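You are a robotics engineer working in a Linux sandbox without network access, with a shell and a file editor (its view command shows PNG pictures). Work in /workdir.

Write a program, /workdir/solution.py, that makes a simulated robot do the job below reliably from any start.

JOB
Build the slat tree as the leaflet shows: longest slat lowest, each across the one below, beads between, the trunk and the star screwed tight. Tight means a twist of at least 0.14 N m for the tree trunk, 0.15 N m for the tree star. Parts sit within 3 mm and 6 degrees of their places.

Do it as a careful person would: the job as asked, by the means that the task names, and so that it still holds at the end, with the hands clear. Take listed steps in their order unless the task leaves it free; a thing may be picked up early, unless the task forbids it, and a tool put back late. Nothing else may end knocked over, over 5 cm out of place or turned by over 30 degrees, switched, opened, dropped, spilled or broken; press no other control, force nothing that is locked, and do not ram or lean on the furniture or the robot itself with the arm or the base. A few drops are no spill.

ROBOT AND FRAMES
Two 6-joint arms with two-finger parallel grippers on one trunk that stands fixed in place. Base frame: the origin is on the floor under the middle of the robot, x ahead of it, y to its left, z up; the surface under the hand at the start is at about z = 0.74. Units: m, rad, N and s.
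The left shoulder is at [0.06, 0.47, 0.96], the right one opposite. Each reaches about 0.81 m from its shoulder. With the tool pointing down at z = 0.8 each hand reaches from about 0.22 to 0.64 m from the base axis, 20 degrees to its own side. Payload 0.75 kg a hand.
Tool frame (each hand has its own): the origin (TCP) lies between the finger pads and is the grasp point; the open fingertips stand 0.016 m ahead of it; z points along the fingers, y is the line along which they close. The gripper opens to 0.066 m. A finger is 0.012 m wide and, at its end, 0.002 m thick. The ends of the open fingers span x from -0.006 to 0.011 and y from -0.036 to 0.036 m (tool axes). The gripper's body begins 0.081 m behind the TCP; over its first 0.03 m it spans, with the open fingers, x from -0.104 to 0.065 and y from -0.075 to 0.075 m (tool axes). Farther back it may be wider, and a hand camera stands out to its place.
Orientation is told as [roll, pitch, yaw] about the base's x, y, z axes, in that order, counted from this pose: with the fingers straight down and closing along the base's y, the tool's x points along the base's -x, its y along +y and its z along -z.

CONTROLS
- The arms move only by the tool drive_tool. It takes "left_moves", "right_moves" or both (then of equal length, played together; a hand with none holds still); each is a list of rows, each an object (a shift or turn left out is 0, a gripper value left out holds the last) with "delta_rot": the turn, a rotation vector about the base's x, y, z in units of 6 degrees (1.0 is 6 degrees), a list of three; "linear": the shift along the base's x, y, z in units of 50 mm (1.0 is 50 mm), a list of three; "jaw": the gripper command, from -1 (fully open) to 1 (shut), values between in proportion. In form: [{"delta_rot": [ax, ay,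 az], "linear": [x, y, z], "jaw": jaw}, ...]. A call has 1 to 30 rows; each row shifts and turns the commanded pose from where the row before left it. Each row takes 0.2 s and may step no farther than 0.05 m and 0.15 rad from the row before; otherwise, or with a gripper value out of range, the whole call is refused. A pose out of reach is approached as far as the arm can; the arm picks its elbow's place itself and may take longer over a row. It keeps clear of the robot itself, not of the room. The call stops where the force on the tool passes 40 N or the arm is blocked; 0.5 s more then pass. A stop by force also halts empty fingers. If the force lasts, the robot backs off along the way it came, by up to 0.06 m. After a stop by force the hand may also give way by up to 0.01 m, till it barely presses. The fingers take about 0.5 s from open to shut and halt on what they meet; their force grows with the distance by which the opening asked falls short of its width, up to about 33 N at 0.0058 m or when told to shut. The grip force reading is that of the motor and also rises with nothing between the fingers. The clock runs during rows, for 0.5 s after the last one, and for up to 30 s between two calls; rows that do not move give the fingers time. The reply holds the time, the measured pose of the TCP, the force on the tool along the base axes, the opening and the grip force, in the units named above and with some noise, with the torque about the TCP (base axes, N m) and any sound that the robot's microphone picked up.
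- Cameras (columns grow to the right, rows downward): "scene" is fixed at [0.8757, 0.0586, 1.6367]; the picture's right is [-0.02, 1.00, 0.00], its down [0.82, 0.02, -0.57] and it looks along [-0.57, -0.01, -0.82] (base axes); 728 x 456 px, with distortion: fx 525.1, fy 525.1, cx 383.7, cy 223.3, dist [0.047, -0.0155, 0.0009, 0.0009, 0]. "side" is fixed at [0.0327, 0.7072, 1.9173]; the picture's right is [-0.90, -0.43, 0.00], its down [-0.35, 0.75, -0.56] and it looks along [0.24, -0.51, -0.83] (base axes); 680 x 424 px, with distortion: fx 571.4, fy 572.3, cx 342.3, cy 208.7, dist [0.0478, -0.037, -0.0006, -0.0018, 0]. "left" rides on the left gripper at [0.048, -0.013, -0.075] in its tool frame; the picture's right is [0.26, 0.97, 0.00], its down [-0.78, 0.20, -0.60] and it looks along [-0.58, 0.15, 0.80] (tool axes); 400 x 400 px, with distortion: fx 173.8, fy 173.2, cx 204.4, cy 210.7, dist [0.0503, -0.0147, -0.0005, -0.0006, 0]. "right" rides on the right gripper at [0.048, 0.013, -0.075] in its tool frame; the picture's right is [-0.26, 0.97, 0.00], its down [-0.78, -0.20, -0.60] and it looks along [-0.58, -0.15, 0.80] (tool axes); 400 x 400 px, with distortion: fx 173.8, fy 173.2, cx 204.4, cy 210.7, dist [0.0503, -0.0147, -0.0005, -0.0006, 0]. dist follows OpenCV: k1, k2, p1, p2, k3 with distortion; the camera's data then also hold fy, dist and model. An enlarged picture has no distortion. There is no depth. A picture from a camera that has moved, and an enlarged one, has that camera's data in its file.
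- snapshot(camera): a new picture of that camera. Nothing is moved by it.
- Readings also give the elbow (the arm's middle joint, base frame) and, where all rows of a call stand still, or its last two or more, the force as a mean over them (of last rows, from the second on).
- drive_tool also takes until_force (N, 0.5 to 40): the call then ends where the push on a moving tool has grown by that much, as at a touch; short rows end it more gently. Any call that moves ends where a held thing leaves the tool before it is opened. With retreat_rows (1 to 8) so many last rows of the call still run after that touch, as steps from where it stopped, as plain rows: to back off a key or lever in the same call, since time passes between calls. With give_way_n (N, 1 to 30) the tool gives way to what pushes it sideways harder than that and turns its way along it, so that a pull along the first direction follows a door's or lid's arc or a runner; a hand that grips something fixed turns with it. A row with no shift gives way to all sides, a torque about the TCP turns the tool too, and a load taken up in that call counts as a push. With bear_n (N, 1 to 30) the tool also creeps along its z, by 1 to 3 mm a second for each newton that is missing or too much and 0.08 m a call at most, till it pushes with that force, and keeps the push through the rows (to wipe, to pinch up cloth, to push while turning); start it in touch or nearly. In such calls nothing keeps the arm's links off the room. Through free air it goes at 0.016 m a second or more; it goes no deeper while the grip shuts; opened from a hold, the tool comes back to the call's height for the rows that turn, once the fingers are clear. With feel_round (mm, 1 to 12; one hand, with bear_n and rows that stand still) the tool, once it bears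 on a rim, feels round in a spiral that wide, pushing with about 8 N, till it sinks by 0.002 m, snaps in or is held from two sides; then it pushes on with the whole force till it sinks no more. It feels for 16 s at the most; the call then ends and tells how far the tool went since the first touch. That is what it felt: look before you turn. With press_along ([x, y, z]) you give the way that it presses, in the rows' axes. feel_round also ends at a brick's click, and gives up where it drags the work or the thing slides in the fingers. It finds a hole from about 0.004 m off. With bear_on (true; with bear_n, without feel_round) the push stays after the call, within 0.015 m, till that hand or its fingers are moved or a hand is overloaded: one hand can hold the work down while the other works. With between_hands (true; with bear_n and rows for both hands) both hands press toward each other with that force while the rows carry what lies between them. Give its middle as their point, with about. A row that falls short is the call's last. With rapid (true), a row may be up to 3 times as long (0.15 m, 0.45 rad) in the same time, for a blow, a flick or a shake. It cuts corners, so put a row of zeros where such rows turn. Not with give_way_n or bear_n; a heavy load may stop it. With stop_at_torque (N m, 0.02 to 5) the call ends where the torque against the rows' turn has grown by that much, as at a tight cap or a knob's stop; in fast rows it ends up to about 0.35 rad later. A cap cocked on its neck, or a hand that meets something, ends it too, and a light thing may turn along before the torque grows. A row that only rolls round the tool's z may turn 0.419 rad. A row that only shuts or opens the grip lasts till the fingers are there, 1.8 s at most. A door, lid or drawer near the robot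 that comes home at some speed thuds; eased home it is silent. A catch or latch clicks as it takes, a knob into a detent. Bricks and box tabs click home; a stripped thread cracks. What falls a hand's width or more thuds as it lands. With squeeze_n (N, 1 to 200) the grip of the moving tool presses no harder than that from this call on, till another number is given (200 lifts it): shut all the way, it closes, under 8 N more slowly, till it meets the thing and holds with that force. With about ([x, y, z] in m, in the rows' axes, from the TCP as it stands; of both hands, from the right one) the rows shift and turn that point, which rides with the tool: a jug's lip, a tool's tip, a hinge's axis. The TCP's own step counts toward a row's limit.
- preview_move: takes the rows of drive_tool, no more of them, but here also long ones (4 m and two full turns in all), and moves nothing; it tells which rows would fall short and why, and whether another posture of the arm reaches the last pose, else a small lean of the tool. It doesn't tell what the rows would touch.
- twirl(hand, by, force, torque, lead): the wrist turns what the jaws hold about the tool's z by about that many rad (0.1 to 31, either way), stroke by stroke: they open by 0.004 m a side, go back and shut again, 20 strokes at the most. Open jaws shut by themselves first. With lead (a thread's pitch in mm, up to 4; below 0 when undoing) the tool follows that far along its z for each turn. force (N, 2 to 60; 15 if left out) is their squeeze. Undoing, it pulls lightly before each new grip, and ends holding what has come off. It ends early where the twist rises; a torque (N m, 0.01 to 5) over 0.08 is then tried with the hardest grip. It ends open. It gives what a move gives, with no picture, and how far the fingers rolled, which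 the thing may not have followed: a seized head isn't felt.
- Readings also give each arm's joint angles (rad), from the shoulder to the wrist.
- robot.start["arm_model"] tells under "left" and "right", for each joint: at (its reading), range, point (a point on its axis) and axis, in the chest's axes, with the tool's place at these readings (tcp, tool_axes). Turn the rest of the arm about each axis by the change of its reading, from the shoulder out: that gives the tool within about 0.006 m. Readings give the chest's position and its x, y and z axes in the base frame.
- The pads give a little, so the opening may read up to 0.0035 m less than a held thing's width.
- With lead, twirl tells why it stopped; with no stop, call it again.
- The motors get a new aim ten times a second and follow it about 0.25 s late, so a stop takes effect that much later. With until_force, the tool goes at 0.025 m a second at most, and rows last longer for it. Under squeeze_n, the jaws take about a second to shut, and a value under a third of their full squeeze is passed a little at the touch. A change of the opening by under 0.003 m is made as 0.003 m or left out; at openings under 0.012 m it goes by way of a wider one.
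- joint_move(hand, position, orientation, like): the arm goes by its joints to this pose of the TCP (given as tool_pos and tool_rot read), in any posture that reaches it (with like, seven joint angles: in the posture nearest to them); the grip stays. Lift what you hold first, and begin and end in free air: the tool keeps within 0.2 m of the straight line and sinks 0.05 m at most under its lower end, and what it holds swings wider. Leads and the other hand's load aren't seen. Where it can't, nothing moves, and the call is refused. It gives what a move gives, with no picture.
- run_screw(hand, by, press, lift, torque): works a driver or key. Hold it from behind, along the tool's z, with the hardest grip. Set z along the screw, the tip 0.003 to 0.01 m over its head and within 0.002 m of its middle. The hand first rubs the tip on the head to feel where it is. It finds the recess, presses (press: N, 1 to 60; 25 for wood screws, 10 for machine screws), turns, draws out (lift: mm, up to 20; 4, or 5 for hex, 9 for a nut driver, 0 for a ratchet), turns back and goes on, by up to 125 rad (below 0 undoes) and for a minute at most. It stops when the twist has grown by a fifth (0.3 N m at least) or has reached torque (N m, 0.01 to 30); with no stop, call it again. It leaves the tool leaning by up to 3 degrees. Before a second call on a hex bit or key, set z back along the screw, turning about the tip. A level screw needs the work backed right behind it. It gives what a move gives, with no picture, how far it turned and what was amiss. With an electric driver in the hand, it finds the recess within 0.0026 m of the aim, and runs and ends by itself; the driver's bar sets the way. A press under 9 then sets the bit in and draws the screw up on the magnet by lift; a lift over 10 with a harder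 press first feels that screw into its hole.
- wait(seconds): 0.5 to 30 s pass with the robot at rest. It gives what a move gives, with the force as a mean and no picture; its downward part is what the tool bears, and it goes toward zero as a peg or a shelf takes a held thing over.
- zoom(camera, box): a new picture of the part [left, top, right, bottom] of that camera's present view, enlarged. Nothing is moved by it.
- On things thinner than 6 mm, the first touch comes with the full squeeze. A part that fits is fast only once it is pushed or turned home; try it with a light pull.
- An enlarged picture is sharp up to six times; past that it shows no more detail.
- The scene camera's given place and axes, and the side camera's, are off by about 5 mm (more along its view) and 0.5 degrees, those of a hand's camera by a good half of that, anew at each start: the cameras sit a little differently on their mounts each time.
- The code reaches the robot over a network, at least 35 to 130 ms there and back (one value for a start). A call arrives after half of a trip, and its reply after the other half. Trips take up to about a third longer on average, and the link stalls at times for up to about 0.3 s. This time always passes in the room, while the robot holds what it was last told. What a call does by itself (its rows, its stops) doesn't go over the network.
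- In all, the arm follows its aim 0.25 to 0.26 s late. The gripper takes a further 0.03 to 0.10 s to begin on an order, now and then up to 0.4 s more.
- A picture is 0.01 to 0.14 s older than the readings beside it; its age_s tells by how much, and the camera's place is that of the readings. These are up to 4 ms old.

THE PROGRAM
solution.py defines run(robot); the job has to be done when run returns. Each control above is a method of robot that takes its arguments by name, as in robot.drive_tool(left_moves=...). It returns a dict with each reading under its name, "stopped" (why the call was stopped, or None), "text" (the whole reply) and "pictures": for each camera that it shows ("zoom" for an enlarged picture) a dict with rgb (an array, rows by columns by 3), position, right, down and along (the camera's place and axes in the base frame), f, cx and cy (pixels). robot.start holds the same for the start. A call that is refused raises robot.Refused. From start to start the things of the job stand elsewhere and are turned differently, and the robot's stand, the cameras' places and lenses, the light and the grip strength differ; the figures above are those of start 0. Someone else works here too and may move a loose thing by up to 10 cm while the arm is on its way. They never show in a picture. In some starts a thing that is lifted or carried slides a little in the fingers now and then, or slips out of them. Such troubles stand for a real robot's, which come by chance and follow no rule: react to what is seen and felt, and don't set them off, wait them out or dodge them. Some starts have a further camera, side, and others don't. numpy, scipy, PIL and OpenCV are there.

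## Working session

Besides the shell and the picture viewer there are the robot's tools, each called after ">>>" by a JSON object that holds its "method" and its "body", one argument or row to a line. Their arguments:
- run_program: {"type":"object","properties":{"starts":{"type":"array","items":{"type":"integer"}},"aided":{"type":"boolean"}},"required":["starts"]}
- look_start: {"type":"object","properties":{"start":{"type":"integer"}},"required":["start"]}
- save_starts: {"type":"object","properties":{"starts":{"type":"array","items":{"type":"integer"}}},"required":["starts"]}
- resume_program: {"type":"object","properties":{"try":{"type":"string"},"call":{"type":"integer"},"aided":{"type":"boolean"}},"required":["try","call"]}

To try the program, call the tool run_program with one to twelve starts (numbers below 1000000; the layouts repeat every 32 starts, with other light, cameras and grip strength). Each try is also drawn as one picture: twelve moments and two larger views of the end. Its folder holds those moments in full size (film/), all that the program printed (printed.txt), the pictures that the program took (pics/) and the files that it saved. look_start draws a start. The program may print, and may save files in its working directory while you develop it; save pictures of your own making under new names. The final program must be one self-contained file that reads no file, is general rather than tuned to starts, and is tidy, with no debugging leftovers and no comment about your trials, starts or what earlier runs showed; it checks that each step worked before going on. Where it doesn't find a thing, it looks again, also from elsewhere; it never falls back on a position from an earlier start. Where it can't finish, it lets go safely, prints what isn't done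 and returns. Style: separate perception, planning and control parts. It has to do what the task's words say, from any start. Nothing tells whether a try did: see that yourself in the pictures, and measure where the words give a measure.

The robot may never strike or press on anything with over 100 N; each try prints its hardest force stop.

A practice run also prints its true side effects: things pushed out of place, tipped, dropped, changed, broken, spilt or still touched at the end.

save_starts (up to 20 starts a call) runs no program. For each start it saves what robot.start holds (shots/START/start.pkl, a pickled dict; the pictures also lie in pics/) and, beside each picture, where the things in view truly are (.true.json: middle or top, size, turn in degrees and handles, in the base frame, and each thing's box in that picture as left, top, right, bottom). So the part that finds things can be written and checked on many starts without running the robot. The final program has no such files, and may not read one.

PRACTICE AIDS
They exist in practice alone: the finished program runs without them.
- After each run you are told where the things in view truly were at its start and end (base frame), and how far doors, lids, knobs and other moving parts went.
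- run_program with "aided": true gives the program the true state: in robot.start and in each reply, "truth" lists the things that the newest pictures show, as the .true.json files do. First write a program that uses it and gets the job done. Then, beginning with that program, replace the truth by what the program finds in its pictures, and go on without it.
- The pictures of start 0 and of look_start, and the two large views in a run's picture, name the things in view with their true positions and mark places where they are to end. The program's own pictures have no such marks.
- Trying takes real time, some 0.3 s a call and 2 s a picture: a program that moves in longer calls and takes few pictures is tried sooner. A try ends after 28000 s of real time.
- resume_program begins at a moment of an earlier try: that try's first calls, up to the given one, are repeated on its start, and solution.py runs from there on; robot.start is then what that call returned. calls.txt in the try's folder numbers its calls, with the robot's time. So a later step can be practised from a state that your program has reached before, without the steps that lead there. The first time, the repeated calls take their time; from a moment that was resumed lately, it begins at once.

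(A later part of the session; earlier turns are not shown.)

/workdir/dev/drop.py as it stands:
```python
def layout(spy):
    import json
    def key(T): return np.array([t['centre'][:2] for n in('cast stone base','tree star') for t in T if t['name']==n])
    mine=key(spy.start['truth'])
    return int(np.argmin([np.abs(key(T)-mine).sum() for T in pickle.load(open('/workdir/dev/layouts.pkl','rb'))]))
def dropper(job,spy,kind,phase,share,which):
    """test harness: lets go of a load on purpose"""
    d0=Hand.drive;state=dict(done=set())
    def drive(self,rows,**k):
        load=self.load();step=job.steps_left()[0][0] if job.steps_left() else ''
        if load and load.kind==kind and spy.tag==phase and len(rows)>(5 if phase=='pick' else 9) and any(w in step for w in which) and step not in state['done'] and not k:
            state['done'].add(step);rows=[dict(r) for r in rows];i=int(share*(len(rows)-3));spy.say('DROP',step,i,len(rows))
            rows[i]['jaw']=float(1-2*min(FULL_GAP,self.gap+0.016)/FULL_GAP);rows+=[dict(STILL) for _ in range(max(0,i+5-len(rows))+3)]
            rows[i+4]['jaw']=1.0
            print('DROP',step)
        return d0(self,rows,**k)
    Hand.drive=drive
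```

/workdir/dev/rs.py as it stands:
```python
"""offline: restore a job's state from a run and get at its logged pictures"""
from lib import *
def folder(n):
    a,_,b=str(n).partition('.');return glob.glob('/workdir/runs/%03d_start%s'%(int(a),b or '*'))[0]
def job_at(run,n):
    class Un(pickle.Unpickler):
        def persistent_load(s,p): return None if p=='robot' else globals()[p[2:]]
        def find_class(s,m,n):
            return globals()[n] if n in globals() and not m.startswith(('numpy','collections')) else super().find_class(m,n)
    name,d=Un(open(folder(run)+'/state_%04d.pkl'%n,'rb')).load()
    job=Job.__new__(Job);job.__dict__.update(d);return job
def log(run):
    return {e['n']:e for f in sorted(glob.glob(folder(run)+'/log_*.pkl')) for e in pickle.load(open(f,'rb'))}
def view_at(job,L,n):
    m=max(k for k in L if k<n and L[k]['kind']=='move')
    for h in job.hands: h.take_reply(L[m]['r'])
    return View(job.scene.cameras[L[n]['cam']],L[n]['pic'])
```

>>> {"method": "run_program", "body": {
  "starts": [0,1,2,3,4,5,6,7,8,9,10,11],
  "aided": true
}}

```text
start 0: the program ran to its end; ended at 208 s after 122 calls; force stops 0; side effects: wj star is still touched; picture: runs/036_start0/film.png
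truly, at the start (base frame, m): cast stone base middle [0.321, 0.051, 0.758], turned -18.0 degrees; tree slat middle [0.409, 0.259, 0.745], turned -92.0 degrees; barrel bead middle [0.447, 0.049, 0.747], turned 112.0 degrees; tree slat middle [0.596, 0.254, 0.745], turned -97.0 degrees; barrel bead middle [0.337, -0.078, 0.747], turned 45.0 degrees; tree slat middle [0.293, 0.213, 0.745], turned -88.0 degrees; barrel bead middle [0.305, -0.151, 0.747], turned 150.0 degrees; tree slat middle [0.53, 0.166, 0.745], turned -81.0 degrees; barrel bead middle [0.438, -0.248, 0.747], turned -175.0 degrees; tree slat middle [0.358, 0.183, 0.745], turned -94.0 degrees; barrel bead middle [0.396, -0.268, 0.747], turned -148.0 degrees; tree slat middle [0.47, 0.27, 0.745], turned -71.0 degrees; tree trunk middle [0.513, -0.091, 0.838], turned 170.0 degrees; tree star middle [0.5, -0.17, 0.781], turned -100.0 degrees; trunk holder middle [0.507, -0.131, 0.748], turned -100.0 degrees; ring quarter middle [0.326, -0.385, 0.749], turned -92.0 degrees
truly, at the end (base frame, m): cast stone base middle [0.338, -0.037, 0.758], turned -32.0 degrees; tree slat middle [0.409, 0.259, 0.745], turned -92.0 degrees; barrel bead middle [0.447, 0.049, 0.747], turned 112.0 degrees; tree slat middle [0.596, 0.254, 0.745], turned -97.0 degrees; barrel bead middle [0.387, -0.19, 0.747], turned 30.0 degrees; tree slat middle [0.293, 0.213, 0.745], turned -88.0 degrees; barrel bead middle [0.305, -0.151, 0.747], turned 150.0 degrees; tree slat middle [0.53, 0.166, 0.745], turned -81.0 degrees; barrel bead middle [0.438, -0.248, 0.747], turned -175.0 degrees; tree slat middle [0.358, 0.183, 0.745], turned -94.0 degrees; barrel bead middle [0.396, -0.268, 0.747], turned -148.0 degrees; tree slat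 middle [0.47, 0.27, 0.745], turned -71.0 degrees; tree trunk middle [0.513, -0.092, 0.838], turned 170.0 degrees; tree star middle [0.338, -0.034, 1.022], turned -165.0 degrees; trunk holder middle [0.506, -0.132, 0.748], turned -100.0 degrees; leaflet middle [0.733, 0.051, 0.873], turned -89.0 degrees
('star', 'pick', 0.3)
DROP test
To test: the star slipped out of the right hand
TEST OK
halted
calls 122 sim 208 real 181 cpu 18

start 1: the program ran to its end; ended at 248 s after 153 calls; force stops 0; side effects: wj star is still touched; picture: runs/036_start1/film.png
truly, at the start (base frame, m): cast stone base middle [0.48, -0.001, 0.758], turned -13.0 degrees; tree slat middle [0.366, 0.242, 0.745], turned -88.0 degrees; barrel bead middle [0.322, -0.067, 0.747], turned -98.0 degrees; tree slat middle [0.535, 0.252, 0.745], turned -98.0 degrees; barrel bead middle [0.389, -0.077, 0.747], turned 170.0 degrees; tree slat middle [0.258, 0.13, 0.745], turned -90.0 degrees; barrel bead middle [0.428, -0.242, 0.747], turned -169.0 degrees; tree slat middle [0.466, 0.242, 0.745], turned -88.0 degrees; barrel bead middle [0.332, -0.129, 0.747], turned -171.0 degrees; tree slat middle [0.289, 0.291, 0.745], turned -61.0 degrees; barrel bead middle [0.353, -0.201, 0.747], turned -115.0 degrees; tree slat middle [0.413, 0.223, 0.745], turned -98.0 degrees; tree trunk middle [0.501, -0.162, 0.838], turned -175.0 degrees; tree star middle [0.507, -0.241, 0.781], turned -85.0 degrees; trunk holder middle [0.504, -0.201, 0.748], turned -85.0 degrees; leaflet middle [0.675, -0.004, 0.873], turned -90.0 degrees
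truly, at the end (base frame, m): cast stone base middle [0.316, -0.028, 0.758], turned -28.0 degrees; tree slat middle [0.366, 0.242, 0.745], turned -88.0 degrees; barrel bead middle [0.387, -0.177, 0.747], turned -128.0 degrees; tree slat middle [0.535, 0.252, 0.745], turned -98.0 degrees; barrel bead middle [0.428, -0.157, 0.747], turned 153.0 degrees; tree slat middle [0.258, 0.13, 0.745], turned -90.0 degrees; barrel bead middle [0.428, -0.242, 0.747], turned -169.0 degrees; tree slat middle [0.466, 0.242, 0.745], turned -88.0 degrees; barrel bead middle [0.332, -0.129, 0.747], turned -171.0 degrees; tree slat middle [0.289, 0.291, 0.745], turned -61.0 degrees; barrel bead middle [0.353, -0.201, 0.747], turned -115.0 degrees; tree slat middle [0.413, 0.223, 0.745], turned -98.0 degrees; tree trunk middle [0.5, -0.162, 0.838], turned -176.0 degrees; tree star middle [0.314, -0.023, 1.016], turned -165.0 degrees; trunk holder middle [0.503, -0.202, 0.748], turned -86.0 degrees; leaflet middle [0.675, -0.004, 0.873], turned -90.0 degrees
('star', 'pick', 0.6)
DROP test
To test: the star slipped out of the right hand
TEST OK
halted
calls 153 sim 248 real 214 cpu 19

start 2: the program ran to its end; ended at 205 s after 119 calls; force stops 0; side effects: wj star is still touched; picture: runs/036_start2/film.png
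truly, at the start (base frame, m): cast stone base middle [0.414, -0.03, 0.758], turned -77.0 degrees; tree slat middle [0.31, 0.209, 0.745], turned -91.0 degrees; barrel bead middle [0.221, -0.105, 0.747], turned 161.0 degrees; tree slat middle [0.51, 0.198, 0.745], turned -87.0 degrees; barrel bead middle [0.274, -0.142, 0.747], turned -155.0 degrees; tree slat middle [0.19, 0.157, 0.745], turned -92.0 degrees; barrel bead middle [0.373, -0.269, 0.747], turned 34.0 degrees; tree slat middle [0.421, 0.24, 0.745], turned -96.0 degrees; barrel bead middle [0.33, -0.148, 0.747], turned -151.0 degrees; tree slat middle [0.238, 0.198, 0.745], turned -85.0 degrees; barrel bead middle [0.242, -0.227, 0.747], turned -97.0 degrees; tree slat middle [0.398, 0.106, 0.745], turned -120.0 degrees; tree trunk middle [0.446, -0.194, 0.838], turned -160.0 degrees; tree star middle [0.474, -0.269, 0.781], turned -70.0 degrees; trunk holder middle [0.46, -0.232, 0.748], turned -70.0 degrees; ring quarter middle [0.331, -0.435, 0.749], turned -88.0 degrees
truly, at the end (base frame, m): cast stone base middle [0.339, -0.041, 0.758], turned -64.0 degrees; tree slat middle [0.31, 0.209, 0.745], turned -91.0 degrees; barrel bead middle [0.267, -0.185, 0.747], turned 174.0 degrees; tree slat middle [0.51, 0.198, 0.745], turned -87.0 degrees; barrel bead middle [0.274, -0.142, 0.747], turned -155.0 degrees; tree slat middle [0.19, 0.157, 0.745], turned -92.0 degrees; barrel bead middle [0.373, -0.269, 0.747], turned 34.0 degrees; tree slat middle [0.421, 0.24, 0.745], turned -96.0 degrees; barrel bead middle [0.33, -0.148, 0.747], turned -151.0 degrees; tree slat middle [0.238, 0.198, 0.745], turned -85.0 degrees; barrel bead middle [0.242, -0.227, 0.747], turned -97.0 degrees; tree slat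 middle [0.398, 0.106, 0.745], turned -120.0 degrees; tree trunk middle [0.446, -0.194, 0.838], turned -161.0 degrees; tree star middle [0.34, -0.038, 1.021], turned -166.0 degrees; trunk holder middle [0.459, -0.232, 0.748], turned -71.0 degrees; leaflet middle [0.654, 0.085, 0.873], turned -87.0 degrees
('star', 'pick', 0.9)
DROP test
To test: the star slipped out of the right hand
TEST OK
halted
calls 119 sim 205 real 182 cpu 20

start 3: the program ran to its end; ended at 248 s after 152 calls; force stops 0; side effects: wj star is still touched; picture: runs/036_start3/film.png
truly, at the start (base frame, m): cast stone base middle [0.437, 0.06, 0.758], turned -148.0 degrees; tree slat middle [0.413, 0.256, 0.745], turned -92.0 degrees; barrel bead middle [0.406, -0.038, 0.747], turned -168.0 degrees; tree slat middle [0.595, 0.14, 0.745], turned -104.0 degrees; barrel bead middle [0.29, -0.062, 0.747], turned 147.0 degrees; tree slat middle [0.278, 0.199, 0.745], turned -100.0 degrees; barrel bead middle [0.467, -0.058, 0.747], turned 175.0 degrees; tree slat middle [0.53, 0.25, 0.745], turned -91.0 degrees; barrel bead middle [0.426, -0.112, 0.747], turned 146.0 degrees; tree slat middle [0.339, 0.256, 0.745], turned -87.0 degrees; barrel bead middle [0.46, -0.241, 0.747], turned -53.0 degrees; tree slat middle [0.472, 0.247, 0.745], turned -59.0 degrees; tree trunk middle [0.556, -0.157, 0.838], turned 178.0 degrees; tree star middle [0.553, -0.237, 0.781], turned -92.0 degrees; trunk holder middle [0.554, -0.197, 0.748], turned -92.0 degrees; ring quarter middle [0.326, -0.385, 0.749], turned -92.0 degrees
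truly, at the end (base frame, m): cast stone base middle [0.319, -0.03, 0.758], turned -161.0 degrees; tree slat middle [0.413, 0.256, 0.745], turned -92.0 degrees; barrel bead middle [0.467, -0.113, 0.747], turned 165.0 degrees; tree slat middle [0.595, 0.14, 0.745], turned -104.0 degrees; barrel bead middle [0.287, -0.195, 0.747], turned 123.0 degrees; tree slat middle [0.278, 0.199, 0.745], turned -100.0 degrees; barrel bead middle [0.467, -0.058, 0.747], turned 175.0 degrees; tree slat middle [0.53, 0.25, 0.745], turned -91.0 degrees; barrel bead middle [0.426, -0.112, 0.747], turned 146.0 degrees; tree slat middle [0.339, 0.256, 0.745], turned -87.0 degrees; barrel bead middle [0.46, -0.241, 0.747], turned -53.0 degrees; tree slat middle [0.472, 0.247, 0.745], turned -59.0 degrees; tree trunk middle [0.555, -0.158, 0.838], turned 177.0 degrees; tree star middle [0.32, -0.028, 1.024], turned -166.0 degrees; trunk holder middle [0.554, -0.198, 0.748], turned -93.0 degrees
('star', 'pick', 0.5)
DROP test
To test: the star slipped out of the right hand
TEST OK
halted
calls 152 sim 248 real 222 cpu 21

start 4: the program ran to its end; ended at 284 s after 195 calls; force stops 0; side effects: wj tree base is still touched; picture: runs/036_start4/film.png
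truly, at the start (base frame, m): cast stone base middle [0.308, -0.024, 0.758], turned -102.0 degrees; tree slat middle [0.408, 0.215, 0.745], turned -88.0 degrees; barrel bead middle [0.398, -0.036, 0.747], turned 55.0 degrees; tree slat middle [0.575, 0.282, 0.745], turned -88.0 degrees; barrel bead middle [0.443, -0.066, 0.747], turned 45.0 degrees; tree slat middle [0.285, 0.181, 0.745], turned -94.0 degrees; barrel bead middle [0.428, -0.111, 0.747], turned 146.0 degrees; tree slat middle [0.532, 0.273, 0.745], turned -91.0 degrees; barrel bead middle [0.395, -0.223, 0.747], turned -170.0 degrees; tree slat middle [0.337, 0.202, 0.745], turned -91.0 degrees; barrel bead middle [0.408, -0.163, 0.747], turned -161.0 degrees; tree slat middle [0.453, 0.259, 0.745], turned -91.0 degrees; tree trunk middle [0.519, -0.098, 0.838], turned -157.0 degrees; tree star middle [0.55, -0.171, 0.781], turned -67.0 degrees; trunk holder middle [0.535, -0.134, 0.748], turned -67.0 degrees; ring quarter middle [0.431, -0.385, 0.749], turned -88.0 degrees
truly, at the end (base frame, m): cast stone base middle [0.308, -0.025, 0.758], turned -103.0 degrees; tree slat middle [0.408, 0.215, 0.745], turned -88.0 degrees; barrel bead middle [0.457, -0.143, 0.747], turned 9.0 degrees; tree slat middle [0.575, 0.282, 0.745], turned -88.0 degrees; barrel bead middle [0.432, -0.069, 0.747], turned 58.0 degrees; tree slat middle [0.285, 0.181, 0.745], turned -94.0 degrees; barrel bead middle [0.428, -0.111, 0.747], turned 146.0 degrees; tree slat middle [0.532, 0.273, 0.745], turned -91.0 degrees; barrel bead middle [0.395, -0.223, 0.747], turned -170.0 degrees; tree slat middle [0.337, 0.202, 0.745], turned -91.0 degrees; barrel bead middle [0.408, -0.163, 0.747], turned -161.0 degrees;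 tree slat middle [0.453, 0.259, 0.745], turned -91.0 degrees; tree trunk middle [0.308, -0.025, 0.863], turned -131.0 degrees; tree star middle [0.512, -0.114, 0.781], turned -55.0 degrees; trunk holder middle [0.488, -0.08, 0.748], turned -55.0 degrees; ring quarter middle [0.326, -0.385, 0.749], turned -92.0 degrees
('trunk', 'pick', 0.3)
DROP put the trunk on the base
To put the trunk on the base: the trunk is not where it was
To put the trunk on the base: something lies under the trunk
To put the trunk on the base: the trunk cannot be brought down as it is held
halted
calls 195 sim 284 real 348 cpu 47

start 5: the program ran to its end; ended at 382 s after 264 calls; force stops 0; side effects: wj tree base is still touched; picture: runs/036_start5/film.png
truly, at the start (base frame, m): cast stone base middle [0.391, 0.109, 0.758], turned 140.0 degrees; tree slat middle [0.369, 0.332, 0.745], turned -94.0 degrees; barrel bead middle [0.271, 0.012, 0.747], turned 168.0 degrees; tree slat middle [0.526, 0.356, 0.745], turned -86.0 degrees; barrel bead middle [0.395, -0.025, 0.747], turned -154.0 degrees; tree slat middle [0.253, 0.225, 0.745], turned -85.0 degrees; barrel bead middle [0.3, -0.066, 0.747], turned 156.0 degrees; tree slat middle [0.471, 0.363, 0.745], turned -86.0 degrees; barrel bead middle [0.334, -0.005, 0.747], turned -21.0 degrees; tree slat middle [0.311, 0.305, 0.745], turned -97.0 degrees; barrel bead middle [0.242, -0.097, 0.747], turned -148.0 degrees; tree slat middle [0.434, 0.233, 0.745], turned -115.0 degrees; tree trunk middle [0.493, -0.06, 0.838], turned 167.0 degrees; tree star middle [0.476, -0.138, 0.781], turned -103.0 degrees; trunk holder middle [0.484, -0.099, 0.748], turned -103.0 degrees; ring quarter middle [0.381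, -0.285, 0.749], turned -88.0 degrees
truly, at the end (base frame, m): cast stone base middle [0.341, -0.084, 0.758], turned 126.0 degrees; tree slat middle [0.369, 0.332, 0.745], turned -94.0 degrees; barrel bead middle [0.271, 0.012, 0.747], turned 168.0 degrees; tree slat middle [0.526, 0.356, 0.745], turned -86.0 degrees; barrel bead middle [0.307, 0.043, 0.747], turned -136.0 degrees; tree slat middle [0.253, 0.225, 0.745], turned -85.0 degrees; barrel bead middle [0.347, 0.044, 0.747], turned 154.0 degrees; tree slat middle [0.471, 0.363, 0.745], turned -86.0 degrees; barrel bead middle [0.268, 0.066, 0.747], turned -20.0 degrees; tree slat middle [0.311, 0.305, 0.745], turned -97.0 degrees; barrel bead middle [0.308, 0.085, 0.747], turned 95.0 degrees; tree slat middle [0.434, 0.233, 0.745], turned -115.0 degrees; tree trunk middle [0.341, -0.084, 0.863], turned 178.0 degrees; tree star middle [0.475, -0.138, 0.781], turned -102.0 degrees; trunk holder middle [0.484, -0.099, 0.748], turned -102.0 degrees; ring quarter middle [0.381, -0.285, 0.749], turned -88.0 degrees
('trunk', 'pick', 0.6)
To set the base within reach: the bead is not where it was
DROP put the trunk on the base
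halted
calls 264 sim 382 real 372 cpu 35

start 6: the program ran to its end; ended at 279 s after 171 calls; force stops 0; side effects: wj tree base is still touched; wj trunk is still touched; picture: runs/036_start6/film.png
truly, at the start (base frame, m): cast stone base middle [0.409, 0.044, 0.758], turned -100.0 degrees; tree slat middle [0.369, 0.256, 0.745], turned -94.0 degrees; barrel bead middle [0.28, 0.02, 0.747], turned 147.0 degrees; tree slat middle [0.526, 0.269, 0.745], turned -92.0 degrees; barrel bead middle [0.384, -0.11, 0.747], turned 178.0 degrees; tree slat middle [0.228, 0.24, 0.745], turned -92.0 degrees; barrel bead middle [0.281, -0.128, 0.747], turned -151.0 degrees; tree slat middle [0.475, 0.239, 0.745], turned -90.0 degrees; barrel bead middle [0.365, -0.223, 0.747], turned 150.0 degrees; tree slat middle [0.294, 0.149, 0.745], turned -103.0 degrees; barrel bead middle [0.354, -0.267, 0.747], turned 144.0 degrees; tree slat middle [0.424, 0.257, 0.745], turned -81.0 degrees; tree trunk middle [0.442, -0.125, 0.838], turned -177.0 degrees; tree star middle [0.446, -0.205, 0.781], turned -87.0 degrees; trunk holder middle [0.444, -0.165, 0.748], turned -87.0 degrees; ring quarter middle [0.276, -0.385, 0.749], turned -92.0 degrees
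truly, at the end (base frame, m): cast stone base middle [0.335, -0.043, 0.759], turned -117.0 degrees; tree slat middle [0.369, 0.256, 0.745], turned -94.0 degrees; barrel bead middle [0.346, 0.131, 0.747], turned 141.0 degrees; tree slat middle [0.526, 0.269, 0.745], turned -92.0 degrees; barrel bead middle [0.329, -0.206, 0.747], turned 82.0 degrees; tree slat middle [0.228, 0.24, 0.745], turned -92.0 degrees; barrel bead middle [0.281, -0.128, 0.747], turned -151.0 degrees; tree slat middle [0.475, 0.239, 0.745], turned -90.0 degrees; barrel bead middle [0.365, -0.223, 0.747], turned 150.0 degrees; tree slat middle [0.294, 0.149, 0.745], turned -103.0 degrees; barrel bead middle [0.354, -0.267, 0.747], turned 144.0 degrees; tree slat middle [0.424, 0.257, 0.745], turned -81.0 degrees; tree trunk middle [0.335, -0.042, 0.863], turned 50.0 degrees; tree star middle [0.446, -0.205, 0.781], turned -87.0 degrees; trunk holder middle [0.444, -0.166, 0.748], turned -87.0 degrees; leaflet middle [0.712, 0.01, 0.873], turned -103.0 degrees
('trunk', 'pick', 0.9)
DROP put the trunk on the base
halted
calls 171 sim 279 real 269 cpu 22

start 7: the program ran to its end; ended at 161 s after 107 calls; force stops 0; side effects: wj tree base is still touched; picture: runs/036_start7/film.png
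truly, at the start (base frame, m): cast stone base middle [0.439, 0.083, 0.758], turned -100.0 degrees; tree slat middle [0.466, 0.25, 0.745], turned -89.0 degrees; barrel bead middle [0.477, -0.071, 0.747], turned -161.0 degrees; tree slat middle [0.652, 0.226, 0.745], turned -92.0 degrees; barrel bead middle [0.613, -0.008, 0.747], turned -44.0 degrees; tree slat middle [0.34, 0.239, 0.745], turned -87.0 degrees; barrel bead middle [0.456, -0.148, 0.747], turned -42.0 degrees; tree slat middle [0.575, 0.128, 0.745], turned -113.0 degrees; barrel bead middle [0.47, -0.217, 0.747], turned 165.0 degrees; tree slat middle [0.395, 0.236, 0.745], turned 75.0 degrees; barrel bead middle [0.33, -0.204, 0.747], turned 92.0 degrees; tree slat middle [0.549, 0.238, 0.745], turned -84.0 degrees; tree trunk middle [0.61, -0.128, 0.838], turned 158.0 degrees; tree star middle [0.58, -0.202, 0.781], turned -112.0 degrees; trunk holder middle [0.595, -0.165, 0.748], turned -112.0 degrees; ring quarter middle [0.376, -0.385, 0.749], turned -92.0 degrees
truly, at the end (base frame, m): cast stone base middle [0.347, -0.049, 0.758], turned -111.0 degrees; tree slat middle [0.466, 0.25, 0.745], turned -89.0 degrees; barrel bead middle [0.477, -0.071, 0.747], turned -161.0 degrees; tree slat middle [0.652, 0.226, 0.745], turned -92.0 degrees; barrel bead middle [0.613, -0.008, 0.747], turned -44.0 degrees; tree slat middle [0.34, 0.239, 0.745], turned -87.0 degrees; barrel bead middle [0.456, -0.148, 0.747], turned -42.0 degrees; tree slat middle [0.575, 0.128, 0.745], turned -113.0 degrees; barrel bead middle [0.47, -0.217, 0.747], turned 165.0 degrees; tree slat middle [0.395, 0.236, 0.745], turned 75.0 degrees; barrel bead middle [0.33, -0.204, 0.747], turned 92.0 degrees; tree slat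 middle [0.549, 0.238, 0.745], turned -84.0 degrees; tree trunk middle [0.347, -0.049, 0.863], turned -175.0 degrees; tree star middle [0.58, -0.202, 0.781], turned -112.0 degrees; trunk holder middle [0.595, -0.165, 0.748], turned -112.0 degrees; ring quarter middle [0.376, -0.385, 0.749], turned -92.0 degrees
('trunk', 'pick', 0.5)
DROP put the trunk on the base
halted
calls 107 sim 161 real 156 cpu 13

start 8: the program ran to its end; ended at 228 s after 149 calls; force stops 0; side effects: wj bead is still touched; picture: runs/036_start8/film.png
truly, at the start (base frame, m): cast stone base middle [0.399, -0.002, 0.758], turned -12.0 degrees; tree slat middle [0.357, 0.207, 0.745], turned -86.0 degrees; barrel bead middle [0.298, -0.037, 0.747], turned -57.0 degrees; tree slat middle [0.554, 0.145, 0.745], turned -88.0 degrees; barrel bead middle [0.438, -0.162, 0.747], turned -169.0 degrees; tree slat middle [0.258, 0.109, 0.745], turned 89.0 degrees; barrel bead middle [0.41, -0.261, 0.747], turned 173.0 degrees; tree slat middle [0.487, 0.132, 0.745], turned -93.0 degrees; barrel bead middle [0.249, -0.199, 0.747], turned 159.0 degrees; tree slat middle [0.309, 0.2, 0.745], turned -87.0 degrees; barrel bead middle [0.397, -0.316, 0.747], turned -170.0 degrees; tree slat middle [0.427, 0.187, 0.745], turned -85.0 degrees; tree trunk middle [0.52, -0.07, 0.838], turned -175.0 degrees; tree star middle [0.527, -0.149, 0.781], turned -85.0 degrees; trunk holder middle [0.523, -0.11, 0.748], turned -85.0 degrees; ring quarter middle [0.276, -0.435, 0.749], turned -92.0 degrees
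truly, at the end (base frame, m): cast stone base middle [0.378, -0.07, 0.758], turned -11.0 degrees; tree slat middle [0.357, 0.207, 0.745], turned -86.0 degrees; barrel bead middle [0.287, -0.218, 0.747], turned -53.0 degrees; tree slat middle [0.554, 0.145, 0.745], turned -88.0 degrees; barrel bead middle [0.38, -0.066, 0.992], turned -143.0 degrees; tree slat middle [0.258, 0.109, 0.745], turned 89.0 degrees; barrel bead middle [0.41, -0.261, 0.747], turned 173.0 degrees; tree slat middle [0.487, 0.132, 0.745], turned -93.0 degrees; barrel bead middle [0.249, -0.199, 0.747], turned 159.0 degrees; tree slat middle [0.309, 0.2, 0.745], turned -87.0 degrees; barrel bead middle [0.397, -0.316, 0.747], turned -170.0 degrees; tree slat middle [0.427, 0.187, 0.745], turned -85.0 degrees; tree trunk middle [0.52, -0.07, 0.838], turned -175.0 degrees; tree star middle [0.527, -0.149, 0.781], turned -85.0 degrees; trunk holder middle [0.523, -0.11, 0.748], turned -85.0 degrees; leaflet middle [0.703, -0.021, 0.873], turned -86.0 degrees
('bead', (0.35, -0.2))
To test: laid on its side
To test: the bead is not where it was
TEST OK
halted
calls 149 sim 228 real 211 cpu 24

start 9: the program ran to its end; ended at 356 s after 235 calls; force stops 0; side effects: wj bead is still touched; picture: runs/036_start9/film.png
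truly, at the start (base frame, m): cast stone base middle [0.493, 0.083, 0.758], turned -164.0 degrees; tree slat middle [0.429, 0.275, 0.745], turned -89.0 degrees; barrel bead middle [0.347, -0.023, 0.747], turned -178.0 degrees; tree slat middle [0.594, 0.312, 0.745], turned -84.0 degrees; barrel bead middle [0.429, -0.039, 0.747], turned 167.0 degrees; tree slat middle [0.304, 0.296, 0.745], turned -83.0 degrees; barrel bead middle [0.286, -0.071, 0.747], turned -167.0 degrees; tree slat middle [0.529, 0.343, 0.745], turned -84.0 degrees; barrel bead middle [0.422, -0.179, 0.747], turned 160.0 degrees; tree slat middle [0.366, 0.268, 0.745], turned -79.0 degrees; barrel bead middle [0.329, -0.163, 0.747], turned 178.0 degrees; tree slat middle [0.472, 0.278, 0.745], turned -92.0 degrees; tree trunk middle [0.549, -0.064, 0.838], turned -178.0 degrees; tree star middle [0.552, -0.144, 0.781], turned -88.0 degrees; trunk holder middle [0.551, -0.104, 0.748], turned -88.0 degrees; ring quarter middle [0.326, -0.335, 0.749], turned -92.0 degrees
truly, at the end (base frame, m): cast stone base middle [0.377, -0.087, 0.758], turned 166.0 degrees; tree slat middle [0.429, 0.275, 0.745], turned -89.0 degrees; barrel bead middle [0.285, 0.038, 0.747], turned 171.0 degrees; tree slat middle [0.594, 0.312, 0.745], turned -84.0 degrees; barrel bead middle [0.487, -0.178, 0.747], turned 113.0 degrees; tree slat middle [0.304, 0.296, 0.745], turned -83.0 degrees; barrel bead middle [0.266, 0.0, 0.747], turned -169.0 degrees; tree slat middle [0.529, 0.343, 0.745], turned -84.0 degrees; barrel bead middle [0.379, -0.093, 0.994], turned 99.0 degrees; tree slat middle [0.366, 0.268, 0.745], turned -79.0 degrees; barrel bead middle [0.27, -0.178, 0.747], turned 164.0 degrees; tree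 slat middle [0.472, 0.278, 0.745], turned -92.0 degrees; tree trunk middle [0.549, -0.064, 0.838], turned -178.0 degrees; tree star middle [0.552, -0.144, 0.781], turned -88.0 degrees; ring quarter middle [0.326, -0.335, 0.749], turned -92.0 degrees; ring quarter middle [0.431, -0.335, 0.749], turned -88.0 degrees
('bead', (0.45, -0.1))
To test: the right hand has no free way
To test: laid on its side
To test: the bead is not where it was
TEST OK
halted
calls 235 sim 356 real 311 cpu 32

start 10: the program ran to its end; ended at 330 s after 224 calls; force stops 0; side effects: wj bead is still touched; picture: runs/036_start10/film.png
truly, at the start (base frame, m): cast stone base middle [0.564, 0.093, 0.758], turned 129.0 degrees; tree slat middle [0.476, 0.279, 0.745], turned -92.0 degrees; barrel bead middle [0.349, 0.026, 0.747], turned -180.0 degrees; tree slat middle [0.637, 0.3, 0.745], turned -92.0 degrees; barrel bead middle [0.47, -0.052, 0.747], turned -38.0 degrees; tree slat middle [0.351, 0.227, 0.745], turned -89.0 degrees; barrel bead middle [0.466, -0.097, 0.747], turned -165.0 degrees; tree slat middle [0.594, 0.246, 0.745], turned -91.0 degrees; barrel bead middle [0.386, -0.084, 0.747], turned -169.0 degrees; tree slat middle [0.418, 0.226, 0.745], turned -98.0 degrees; barrel bead middle [0.356, -0.224, 0.747], turned 35.0 degrees; tree slat middle [0.539, 0.259, 0.745], turned -74.0 degrees; tree trunk middle [0.545, -0.049, 0.838], turned -168.0 degrees; tree star middle [0.562, -0.127, 0.781], turned -78.0 degrees; trunk holder middle [0.554, -0.088, 0.748], turned -78.0 degrees; ring quarter middle [0.376, -0.335, 0.749], turned -92.0 degrees
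truly, at the end (base frame, m): cast stone base middle [0.366, -0.06, 0.758], turned 113.0 degrees; tree slat middle [0.476, 0.279, 0.745], turned -92.0 degrees; barrel bead middle [0.352, 0.096, 0.747], turned -170.0 degrees; tree slat middle [0.637, 0.3, 0.745], turned -92.0 degrees; barrel bead middle [0.507, -0.166, 0.747], turned -53.0 degrees; tree slat middle [0.351, 0.227, 0.745], turned -89.0 degrees; barrel bead middle [0.365, -0.059, 0.989], turned 82.0 degrees; tree slat middle [0.594, 0.246, 0.745], turned -91.0 degrees; barrel bead middle [0.446, -0.205, 0.747], turned 177.0 degrees; tree slat middle [0.418, 0.226, 0.745], turned -98.0 degrees; barrel bead middle [0.356, -0.224, 0.747], turned 35.0 degrees; tree slat middle [0.539, 0.259, 0.745], turned -74.0 degrees; tree trunk middle [0.545, -0.049, 0.838], turned -168.0 degrees; tree star middle [0.562, -0.127, 0.781], turned -78.0 degrees; trunk holder middle [0.554, -0.088, 0.748], turned -78.0 degrees; ring quarter middle [0.376, -0.335, 0.749], turned -92.0 degrees
('bead', (0.3, -0.25))
To set the base within reach: the base is not where it was
To test: the right hand has no free way
To test: laid on its side
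To test: the bead is not where it was
TEST OK
halted
calls 224 sim 330 real 295 cpu 32

start 11: the program ran to its end; ended at 166 s after 101 calls; force stops 0; side effects: wj bead is still touched; picture: runs/036_start11/film.png
truly, at the start (base frame, m): cast stone base middle [0.392, -0.035, 0.758], turned -121.0 degrees; tree slat middle [0.416, 0.15, 0.745], turned -89.0 degrees; barrel bead middle [0.393, -0.131, 0.747], turned 177.0 degrees; tree slat middle [0.588, 0.188, 0.745], turned -100.0 degrees; barrel bead middle [0.393, -0.183, 0.747], turned -165.0 degrees; tree slat middle [0.268, 0.096, 0.745], turned -89.0 degrees; barrel bead middle [0.297, -0.269, 0.747], turned -176.0 degrees; tree slat middle [0.522, 0.104, 0.745], turned -88.0 degrees; barrel bead middle [0.344, -0.2, 0.747], turned -3.0 degrees; tree slat middle [0.355, 0.096, 0.745], turned -80.0 degrees; barrel bead middle [0.36, -0.32, 0.747], turned 41.0 degrees; tree slat middle [0.47, 0.12, 0.745], turned -75.0 degrees; tree trunk middle [0.513, -0.197, 0.838], turned 170.0 degrees; tree star middle [0.5, -0.276, 0.781], turned -100.0 degrees; trunk holder middle [0.507, -0.237, 0.748], turned -100.0 degrees
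truly, at the end (base frame, m): cast stone base middle [0.335, -0.04, 0.758], turned -121.0 degrees; tree slat middle [0.416, 0.15, 0.745], turned -89.0 degrees; barrel bead middle [0.334, -0.041, 0.991], turned 111.0 degrees; tree slat middle [0.588, 0.188, 0.745], turned -100.0 degrees; barrel bead middle [0.393, -0.183, 0.747], turned -165.0 degrees; tree slat middle [0.268, 0.096, 0.745], turned -89.0 degrees; barrel bead middle [0.297, -0.269, 0.747], turned -176.0 degrees; tree slat middle [0.522, 0.104, 0.745], turned -88.0 degrees; barrel bead middle [0.344, -0.2, 0.747], turned -3.0 degrees; tree slat middle [0.355, 0.096, 0.745], turned -80.0 degrees; barrel bead middle [0.36, -0.32, 0.747], turned 41.0 degrees; tree slat middle [0.47, 0.12, 0.745], turned -75.0 degrees; tree trunk middle [0.513, -0.197, 0.838], turned 170.0 degrees; tree star middle [0.5, -0.276, 0.781], turned -100.0 degrees; trunk holder middle [0.507, -0.237, 0.748], turned -100.0 degrees; ring quarter middle [0.326, -0.485, 0.749], turned -92.0 degrees
('bead', (0.4, 0.1))
To test: laid on its side
TEST OK
halted
calls 101 sim 166 real 150 cpu 18
```

```bash
cd /workdir; ls runs | tail -20; df -h . | tail -1; cat dev/opt.py; cat dev/tr.sh; cat dev/t_stray.py
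```

```text
034_start151
034_start152
034_start153
034_start154
034_start155
034_start156
034_start157
035_start157
036_start0
036_start1
036_start10
036_start11
036_start2
036_start3
036_start4
036_start5
036_start6
036_start7
036_start8
036_start9
/dev/vda        252G   22G   60G  27% /
PLAN={0:('star','pick',0.3),1:('star','pick',0.6),2:('star','pick',0.9),3:('star','pick',0.5),4:('trunk','pick',0.3),5:('trunk','pick',0.6),6:('trunk','pick',0.9),7:('trunk','pick',0.5),
8:('bead',(0.35,-0.2)),9:('bead',(0.45,-0.1)),10:('bead',(0.3,-0.25)),11:('bead',(0.4,0.1))}
exec(open('/workdir/dev/t_stray.py').read())
#!/bin/bash
# tr.sh RUN.START FROM TO [exclude pattern]
r=$(printf %03d ${1%.*}); awk -v a=$2 -v b=$3 '$1+0>=a && $1+0<=b' /workdir/runs/${r}_start${1#*.}/trace.txt | cut -c1-${W:-125} | grep -Ev "${4:-press }"
exec(open('/workdir/dev/drop.py').read())
def HOOK(job,spy):
    global STOP
    L=layout(spy);mode=PLAN[L];spy.say('MODE',mode);print(mode)
    s0=job.steps_left;done=set()
    def extra(name,step):
        def steps():
            S=s0()
            if S and S[0][0]=='put the trunk on the base' and name not in done: return [(name,step)]+S
            return S
        Job.steps_left=lambda self:steps()
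    def virtual(kind):
        return Target(lambda:job.base.above(0.21),upright=kind=='star',screwed=kind=='star',depth=0.04*(kind=='bead'))
    if mode[0]=='star':
        dropper(job,spy,'star',mode[1],mode[2],['test'])
        def step():
            t=virtual('star');h=job.fetch(job.find('star'),t,[job.right]);job.skills.carry_over(h,t);print('TEST OK');done.add('test')
        spy.tag='';extra('test',step);STOP='put the trunk'
    if mode[0]=='trunk':
        dropper(job,spy,'trunk',mode[1],mode[2],['put the trunk']);STOP='screw the trunk'
    if mode[0]=='bead':
        def step():
            if 'laid' not in done:
                bead=job.find('bead');P=job.planner
                g=P.best_grasp([g for g in P.grasps(bead,[job.right]) if abs(g.style[1]+35*DEG)<.01])or P.best_grasp([g for g in P.grasps(bead,[job.right]) if abs(g.style[1]+25*DEG)<.01])
                job.skills.pick(g);h=g.hand
                best=None
                for pose in P.free_places(bead):
                    tool=frame(pose[:3,3]+(0,0,0.0125),tool_axes(heading(pose),g.style[1]+85*DEG))@BACK_TO_TCP
                    c=Space(job.scene,Body(h,0.04)).cost([shifted(tool,.05*UP),tool])+3*norm(pose[:2,3]-mode[1])
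                    if best is None or c<best[0]: best=c,tool
                tool=best[1];job.skills.travel(h,shifted(tool,.05*UP));h.slide(shifted(tool,.015*UP));h.sink(shifted(tool,.005*UP));h.sink(tool)
                job.world.forget(bead);h.grip(.036);h.slide(shifted(tool,.05*UP));done.add('laid');done.add(tuple(tool[:2,3]))
                raise Setback('laid on its side')
            spot=np.array([d for d in done if isinstance(d,tuple)][0])
            held=[h.load() for h in job.hands if h.load()]
            B=held or sorted(job.scene.loose('bead'),key=lambda b:(not b.lying(),norm(b.place()[:2]-spot)))
            spy.say('beads',[(label(b.pose()),b.lying()) for b in B])
            t=virtual('bead');h=job.fetch(B[0],t,job.hands);job.skills.carry_over(h,t);print('TEST OK');done.add('test')
        extra('test',step);STOP='put the trunk'
```

```bash
cd /workdir/dev; python mv.py 36 2>&1 | head -60; cat mv.py
```

```text
s/036_start4 | holder 94-97 set_down 72mm +13
"""when did the holder, or things on the table, move"""
from rs import *
for r in sys.argv[1:]:
  for d in sorted(glob.glob('../runs/%03d_*'%int(r))):
    L=[e for f in sorted(glob.glob(d+'/log_*.pkl')) for e in pickle.load(open(f,'rb')) if e['kind']=='pic' and e.get('truth')]
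    last=None;out=[]
    for e in L:
        for t in e['truth']:
            if t['name']=='trunk holder':
                c=np.array(t['centre'])
                if last is not None and norm(c-last[0])>.004: out.append('holder %d-%d %s %.0fmm %+.0f'%(last[1],e['n'],e['tag'],1000*norm(c-last[0]),t['yaw']-last[2]))
                last=c,e['n'],t['yaw']
    if out: print(d[-12:],*out,sep=' | ')
```

```bash
cd /workdir; W=150 dev/tr.sh 36.4 0 130 | head -150
```

```text
   0     0  MODE ('trunk', 'pick', 0.3)
   0     0  survey
   0     0   . sc 0.0mm 0.0deg  0.0s
   0     0   . si 13.7mm 0.5deg ho9 ba9 ba6 sl9 sl9 sl9 be9 be9 be9 be9 be9 st9 tr9 0.3s
   4    10   . sc 1.2mm 0.1deg ho9 ba9 BA3 sl9 sl9 sl9 be9 be9 be9 be9 be9 st8 tr9 sl9 sl9 sl9 0.7s
   4    10   . si 1.3mm 0.0deg ho9 ba9 ba6 sl9 sl9 sl9 be9 be9 be9 be9 be9 st9 tr9 sl8 sl9 sl9 0.4s
   5    10   . scz 1.5mm 0.0deg ho9 ba9 sl9 be9 be9 be9 be9 be9 st8 tr9 0.2s
   6    10   . scz 2.3mm 0.0deg ho9 ba9 BA4 sl9 sl9 sl9 be9 be9 be9 be9 sl9 sl9 sl9 0.5s
   7    10   . scz 0.5mm 0.0deg ho9 ba9 BA2 be9 be9 be9 be9 be9 st8 tr9 sl9 sl9 0.5s
   8    10   . scz 1.0mm 0.0deg ho9 ba9 BA2 sl9 sl9 sl9 be9 be9 be9 st6 tr9 sl9 sl9 sl9 0.7s
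  11    18   . le 5.3mm 2.1deg ba7 sl9 sl9 sl9 sl9 sl9 0.2s
  13    22   . le 1.7mm 0.5deg BA2 sl9 sl9 sl9 sl9 sl8 sl9 0.4s
  15    25   . le 4.9mm 0.6deg ho9 ba9 sl9 sl9 sl9 be9 be9 be9 st8 tr9 sl9 sl9 sl9 0.3s
  17    29   . le 1.7mm 0.2deg ho8 ba6 sl9 sl9 sl8 tr9 0.2s
  21    41   . ri 10.7mm 6.1deg ho9 be9 be9 be9 be9 st9 tr9 0.2s
  23    45   . ri 1.4mm 0.5deg ho9 be9 be9 be9 be9 0.1s
  25    48   . ri 4.3mm 0.5deg ho9 ba9 be9 be9 be9 be9 be9 st7 tr9 sl9? sl9? 0.3s
  27    52   . ri 3.3mm 0.3deg ho9 ba9 sl9 sl9? be9 be9 be9 be9 0.2s
  28    56   = holder(3,4) base(3,4) slat140(3,4) slat90(3,3) slat190(3,3) bead(3,4) bead(3,4) bead(3,4) bead(3,3) bead(3,3) star(3,4) trunk(3,4) slat
  28    56  place_base
  29    62   pick G(right bead lean0 off0 c0.00)
  32    67    . ri 1.6mm 0.4deg ho9 ba9 be9 be9 be9 TR4 sl9? 0.4s
  34    70    . ri 0.1mm 0.1deg ho9 ba9 be9 be9 be9 sl9 0.2s
  38    76    holds (True, 0.02)
  40    78    . ri 0.5mm 0.1deg ho9 ba9 be9 be9 be9 be9 0.2s
  41    78    . riz 0.1mm 0.0deg be9 0.1s
  41    78    = ('gap 20.0', 'in hand', '[ 1.5  0.  -0.8]', '[ 0.4 -0.3  0. ]')
  41    78   put_aside right
  41    78    set_down right
  42    78     . siz 14.0mm 0.7deg ho9 ba9 be9 be9 be9 be9 be9 st9 tr9 0.3s
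  45    90     . ri 1.2mm 0.2deg ho9 be9 be9 be9 be9 be9 st9 0.2s
  53   101     . ri 0.4mm 0.1deg ho9 be9 be9 be9 be9 be9 st9 0.2s
  53   101  set_trunk
  54   104   pick G(right trunk lean25 off0 c0.22)
  57   110    . ri 0.5mm 0.3deg ho9 sl9 st9 tr9 sl9 sl9 sl9 0.2s
  58   110    . riz 0.8mm 0.0deg ho9 tr9 0.1s
  60   113    . ri 0.3mm 0.1deg ho9 st9 tr9 sl8 sl9 0.2s
  64   119    holds (True, 0.0047)
  64   119    DROP put the trunk on the base 0 6
  68   122    . lez 0.3mm 0.3deg HO4 be9 be9 st8 tr6 0.4s
  68   122    . scz 1.1mm 0.1deg ho9 be9 be9 be9 st8 TR4 0.3s
  68   122    . siz 1.1mm 0.1deg ho9 ba9 be9 be9 be9 be9 be9 st9 TR3 0.5s
  68   122      again sc TR4(-21)
  68   122      again si TR4(-29)
  68   122      again le tr6(46)
  68   122      again sc TR5(6)
  68   122      again si TR5(29)
  68   122      again le tr6(46)
  68   122      again sc TR5(9)
  68   122      again si TR5(23)
  68   122      again le tr6(44)
  69   122    . ri 0.3mm 0.1deg ho9 st9 TR5 sl9 sl9 0.4s
  69   122      again ri TR5(19)
  69   122      again ri TR5(18)
  69   122      again ri TR4(-18)
  70   122    . riz 0.1mm 0.0deg ho9 st9 TR4 0.2s
  70   122      again ri TR4(-4)
  70   122      again ri TR4(-1)
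  70   122      again ri TR3(-35)
  71   122    . lez 0.3mm 0.0deg HO4 be9 be9 be9 st7 tr8 0.4s
  71   122    = ('gap 4.7', 'in hand', '[-5.1 -0.4 -0.7]', '[ 0.1 -1.9 -0.1]')
  71   122   hold_down left base -1.39 0.977
  74   132    . le 3.5mm 0.8deg ho7 ba6 be9 be9 be9 be9 be7 st9 TR3 0.4s
  75   132    . lez 1.2mm 0.2deg ba8 be9 be7 0.1s
  81   143    . le 0.8mm 0.2deg ho7 ba8 be9 be9 be9 st9 TR1 0.3s
  82   143    . lez 0.7mm 0.1deg ba9 BE0 0.1s
  85   143   . lez 0.4mm 0.0deg ho7 be9 be9 st8 TR3 0.3s
  85   143   . scz 0.4mm 0.0deg ho6 be9 be9 st7 TR4 0.3s
  85   143   . siz 0.5mm 0.0deg ho9 ba9 be9 be9 be9 be9 be9 st9 TR4 0.5s
  85   143     again le TR2(-8)
  85   143     again sc TR4(-14)
  85   143     again si TR4(-10)
  85   143     again le TR3(-6)
  85   143     again sc TR4(-9)
  85   143     again si TR5(25)
  85   143     again le TR4(-2)
  85   143     again sc TR4(-12)
  85   143     again si TR4(-24)
  86   143   . ri 0.2mm 0.1deg ho7 st9 TR5 sl9 sl9 0.4s
  86   143     again ri TR5(25)
  86   143     again ri TR5(27)
  86   143     again ri TR5(20)
  87   143   . riz 0.1mm 0.0deg ho6 st9 TR4 0.3s
  87   143     again ri TR5(4)
  87   143     again ri TR5(4)
  87   143     again ri TR4(-27)
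  88   143   . lez 0.4mm 0.0deg ho7 ba9 be9 be9 be9 st8 TR1 0.3s
  88   143     again le TR0(-19)
  88   143     again le TR4(-4)
  88   143     again le TR3(-5)
  89   143   . scz 0.1mm 0.0deg ho7 be9 be9 be9 be9 st8 TR5 0.4s
  89   143     again sc TR4(-3)
  89   143     again sc TR5(17)
  89   143     again sc TR5(10)
  90   143   . siz 0.3mm 0.0deg ho8 ba9 be9 be9 be9 be9 be9 st9 TR5 0.4s
  90   143     again si TR5(27)
  90   143     again si TR5(34)
  90   143     again si TR5(30)
  90   143   . ri 0.1mm 0.0deg ho7 st9 TR5 sl9 sl9 0.4s
  90   143   SETBACK the trunk is not where it was
  90   143  recover 1
  92   154   put_aside right
  92   154    set_down right
  94   154     . scz 0.5mm 0.0deg ho8 ba9 sl9? be9 be9 be9 be9 be9 st6 TR5 0.4s
  94   154     . siz 0.5mm 0.0deg ho9 ba9 sl9 sl9 sl9 be9 be9 be9 be9 be9 st9 tr6 SL5 0.6s
  97   164     . ri 0.3mm 0.1deg HO0 sl9? sl9 sl9 tr8 SL4 sl9 0.6s
 102   166     . lez 0.2mm 0.1deg HO0 ba6 ST0 tr6 0.3s
 102   166     . riz 0.2mm 0.1deg HO0 sl9 sl9 TR5 SL3 sl9 sl9 0.4s
 102   166     . scz 0.2mm 0.0deg HO0 be9 BE0 be9 be9 ST0 TR2 0.3s
 102   166     . siz 0.2mm 0.0deg HO0 ba9 sl9 sl9 BE5 BE0 be9 be9 be9 ST0 TR2 0.6s
 102   166       again ri tr6(40)
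 102   166       again sc TR2(-85)
 102   166       again si TR3(-55)
 102   166       again le TR5(4)
 102   166       again ri TR5(2)
 102   166       again sc TR5(4)
 102   166       again si tr9(137)
 102   166       again le tr9(23)
 102   166       REFIT trunk 14.0mm 3.7deg
 102   166       again ri TR5(5)
 102   166       again sc tr9(146)
 102   166       again le tr9(22)
 102   166       again si tr9(154)
 102   166       REFIT trunk 3.1mm 1.1deg
 106   175     SETBACK something lies under the trunk
 106   175  recover 2
 107   177   put_aside right
 107   177    set_down right
 109   177     . scz 0.3mm 0.0deg HO0 ba9 sl9 be9 BE0 be9 be9 be9 ST0 TR2 0.4s
 109   177     . siz 0.1mm 0.0deg HO0 ba9 sl9 sl9 sl9 BE5 be9 be9 be9 ST0 TR2 SL4 ho7 be9 1.0s
 109   177     SETBACK the trunk cannot be brought down as it is held
 109   177  recover 3
 109   177   put_aside right
 109   177    set_down right
 111   177     . scz 0.3mm 0.0deg ba9 sl9 be9 be9 be9 be9 TR2 sl9 sl9 sl9 ho8 be9 BE0 st7 0.6s
 111   177     . siz 0.6mm 0.0deg ba9 sl9 sl9 sl9 be9 be9 be9 TR2 sl6 sl9 sl9 ho9 be9 st9 0.6s
 114   186     . ri 0.1mm 0.1deg sl8? sl9 sl9 tr9 SL0 sl7 sl9 ho9 0.6s
 119   188     . lez 0.1mm 0.1deg ba7 TR4 ho9 st8 0.3s
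 119   188     . riz 0.1mm 0.1deg sl9 sl9 tr9 sl6 sl9 sl9 ho9 0.2s
 119   188     . scz 0.2mm 0.0deg ba9 be9 be9 be9 TR2 ho9 be9 ST3 0.3s
 119   188     . siz 0.0mm 0.0deg ba9 sl9 sl9 sl9 be9 be9 be9 TR3 ho9 be9 st9 0.5s
 119   188       again le tr7(26)
 119   188       again sc tr6(42)
 119   188       again si tr6(32)
 119   188       again ri tr7(84)
 119   188       REFIT trunk 4.7mm 1.3deg
 128   202     . ri 0.1mm 0.1deg sl9 sl9 sl9 tr9 sl9 sl9 sl9 0.2s
 128   202   look_again
 130   211    inspect_top
```

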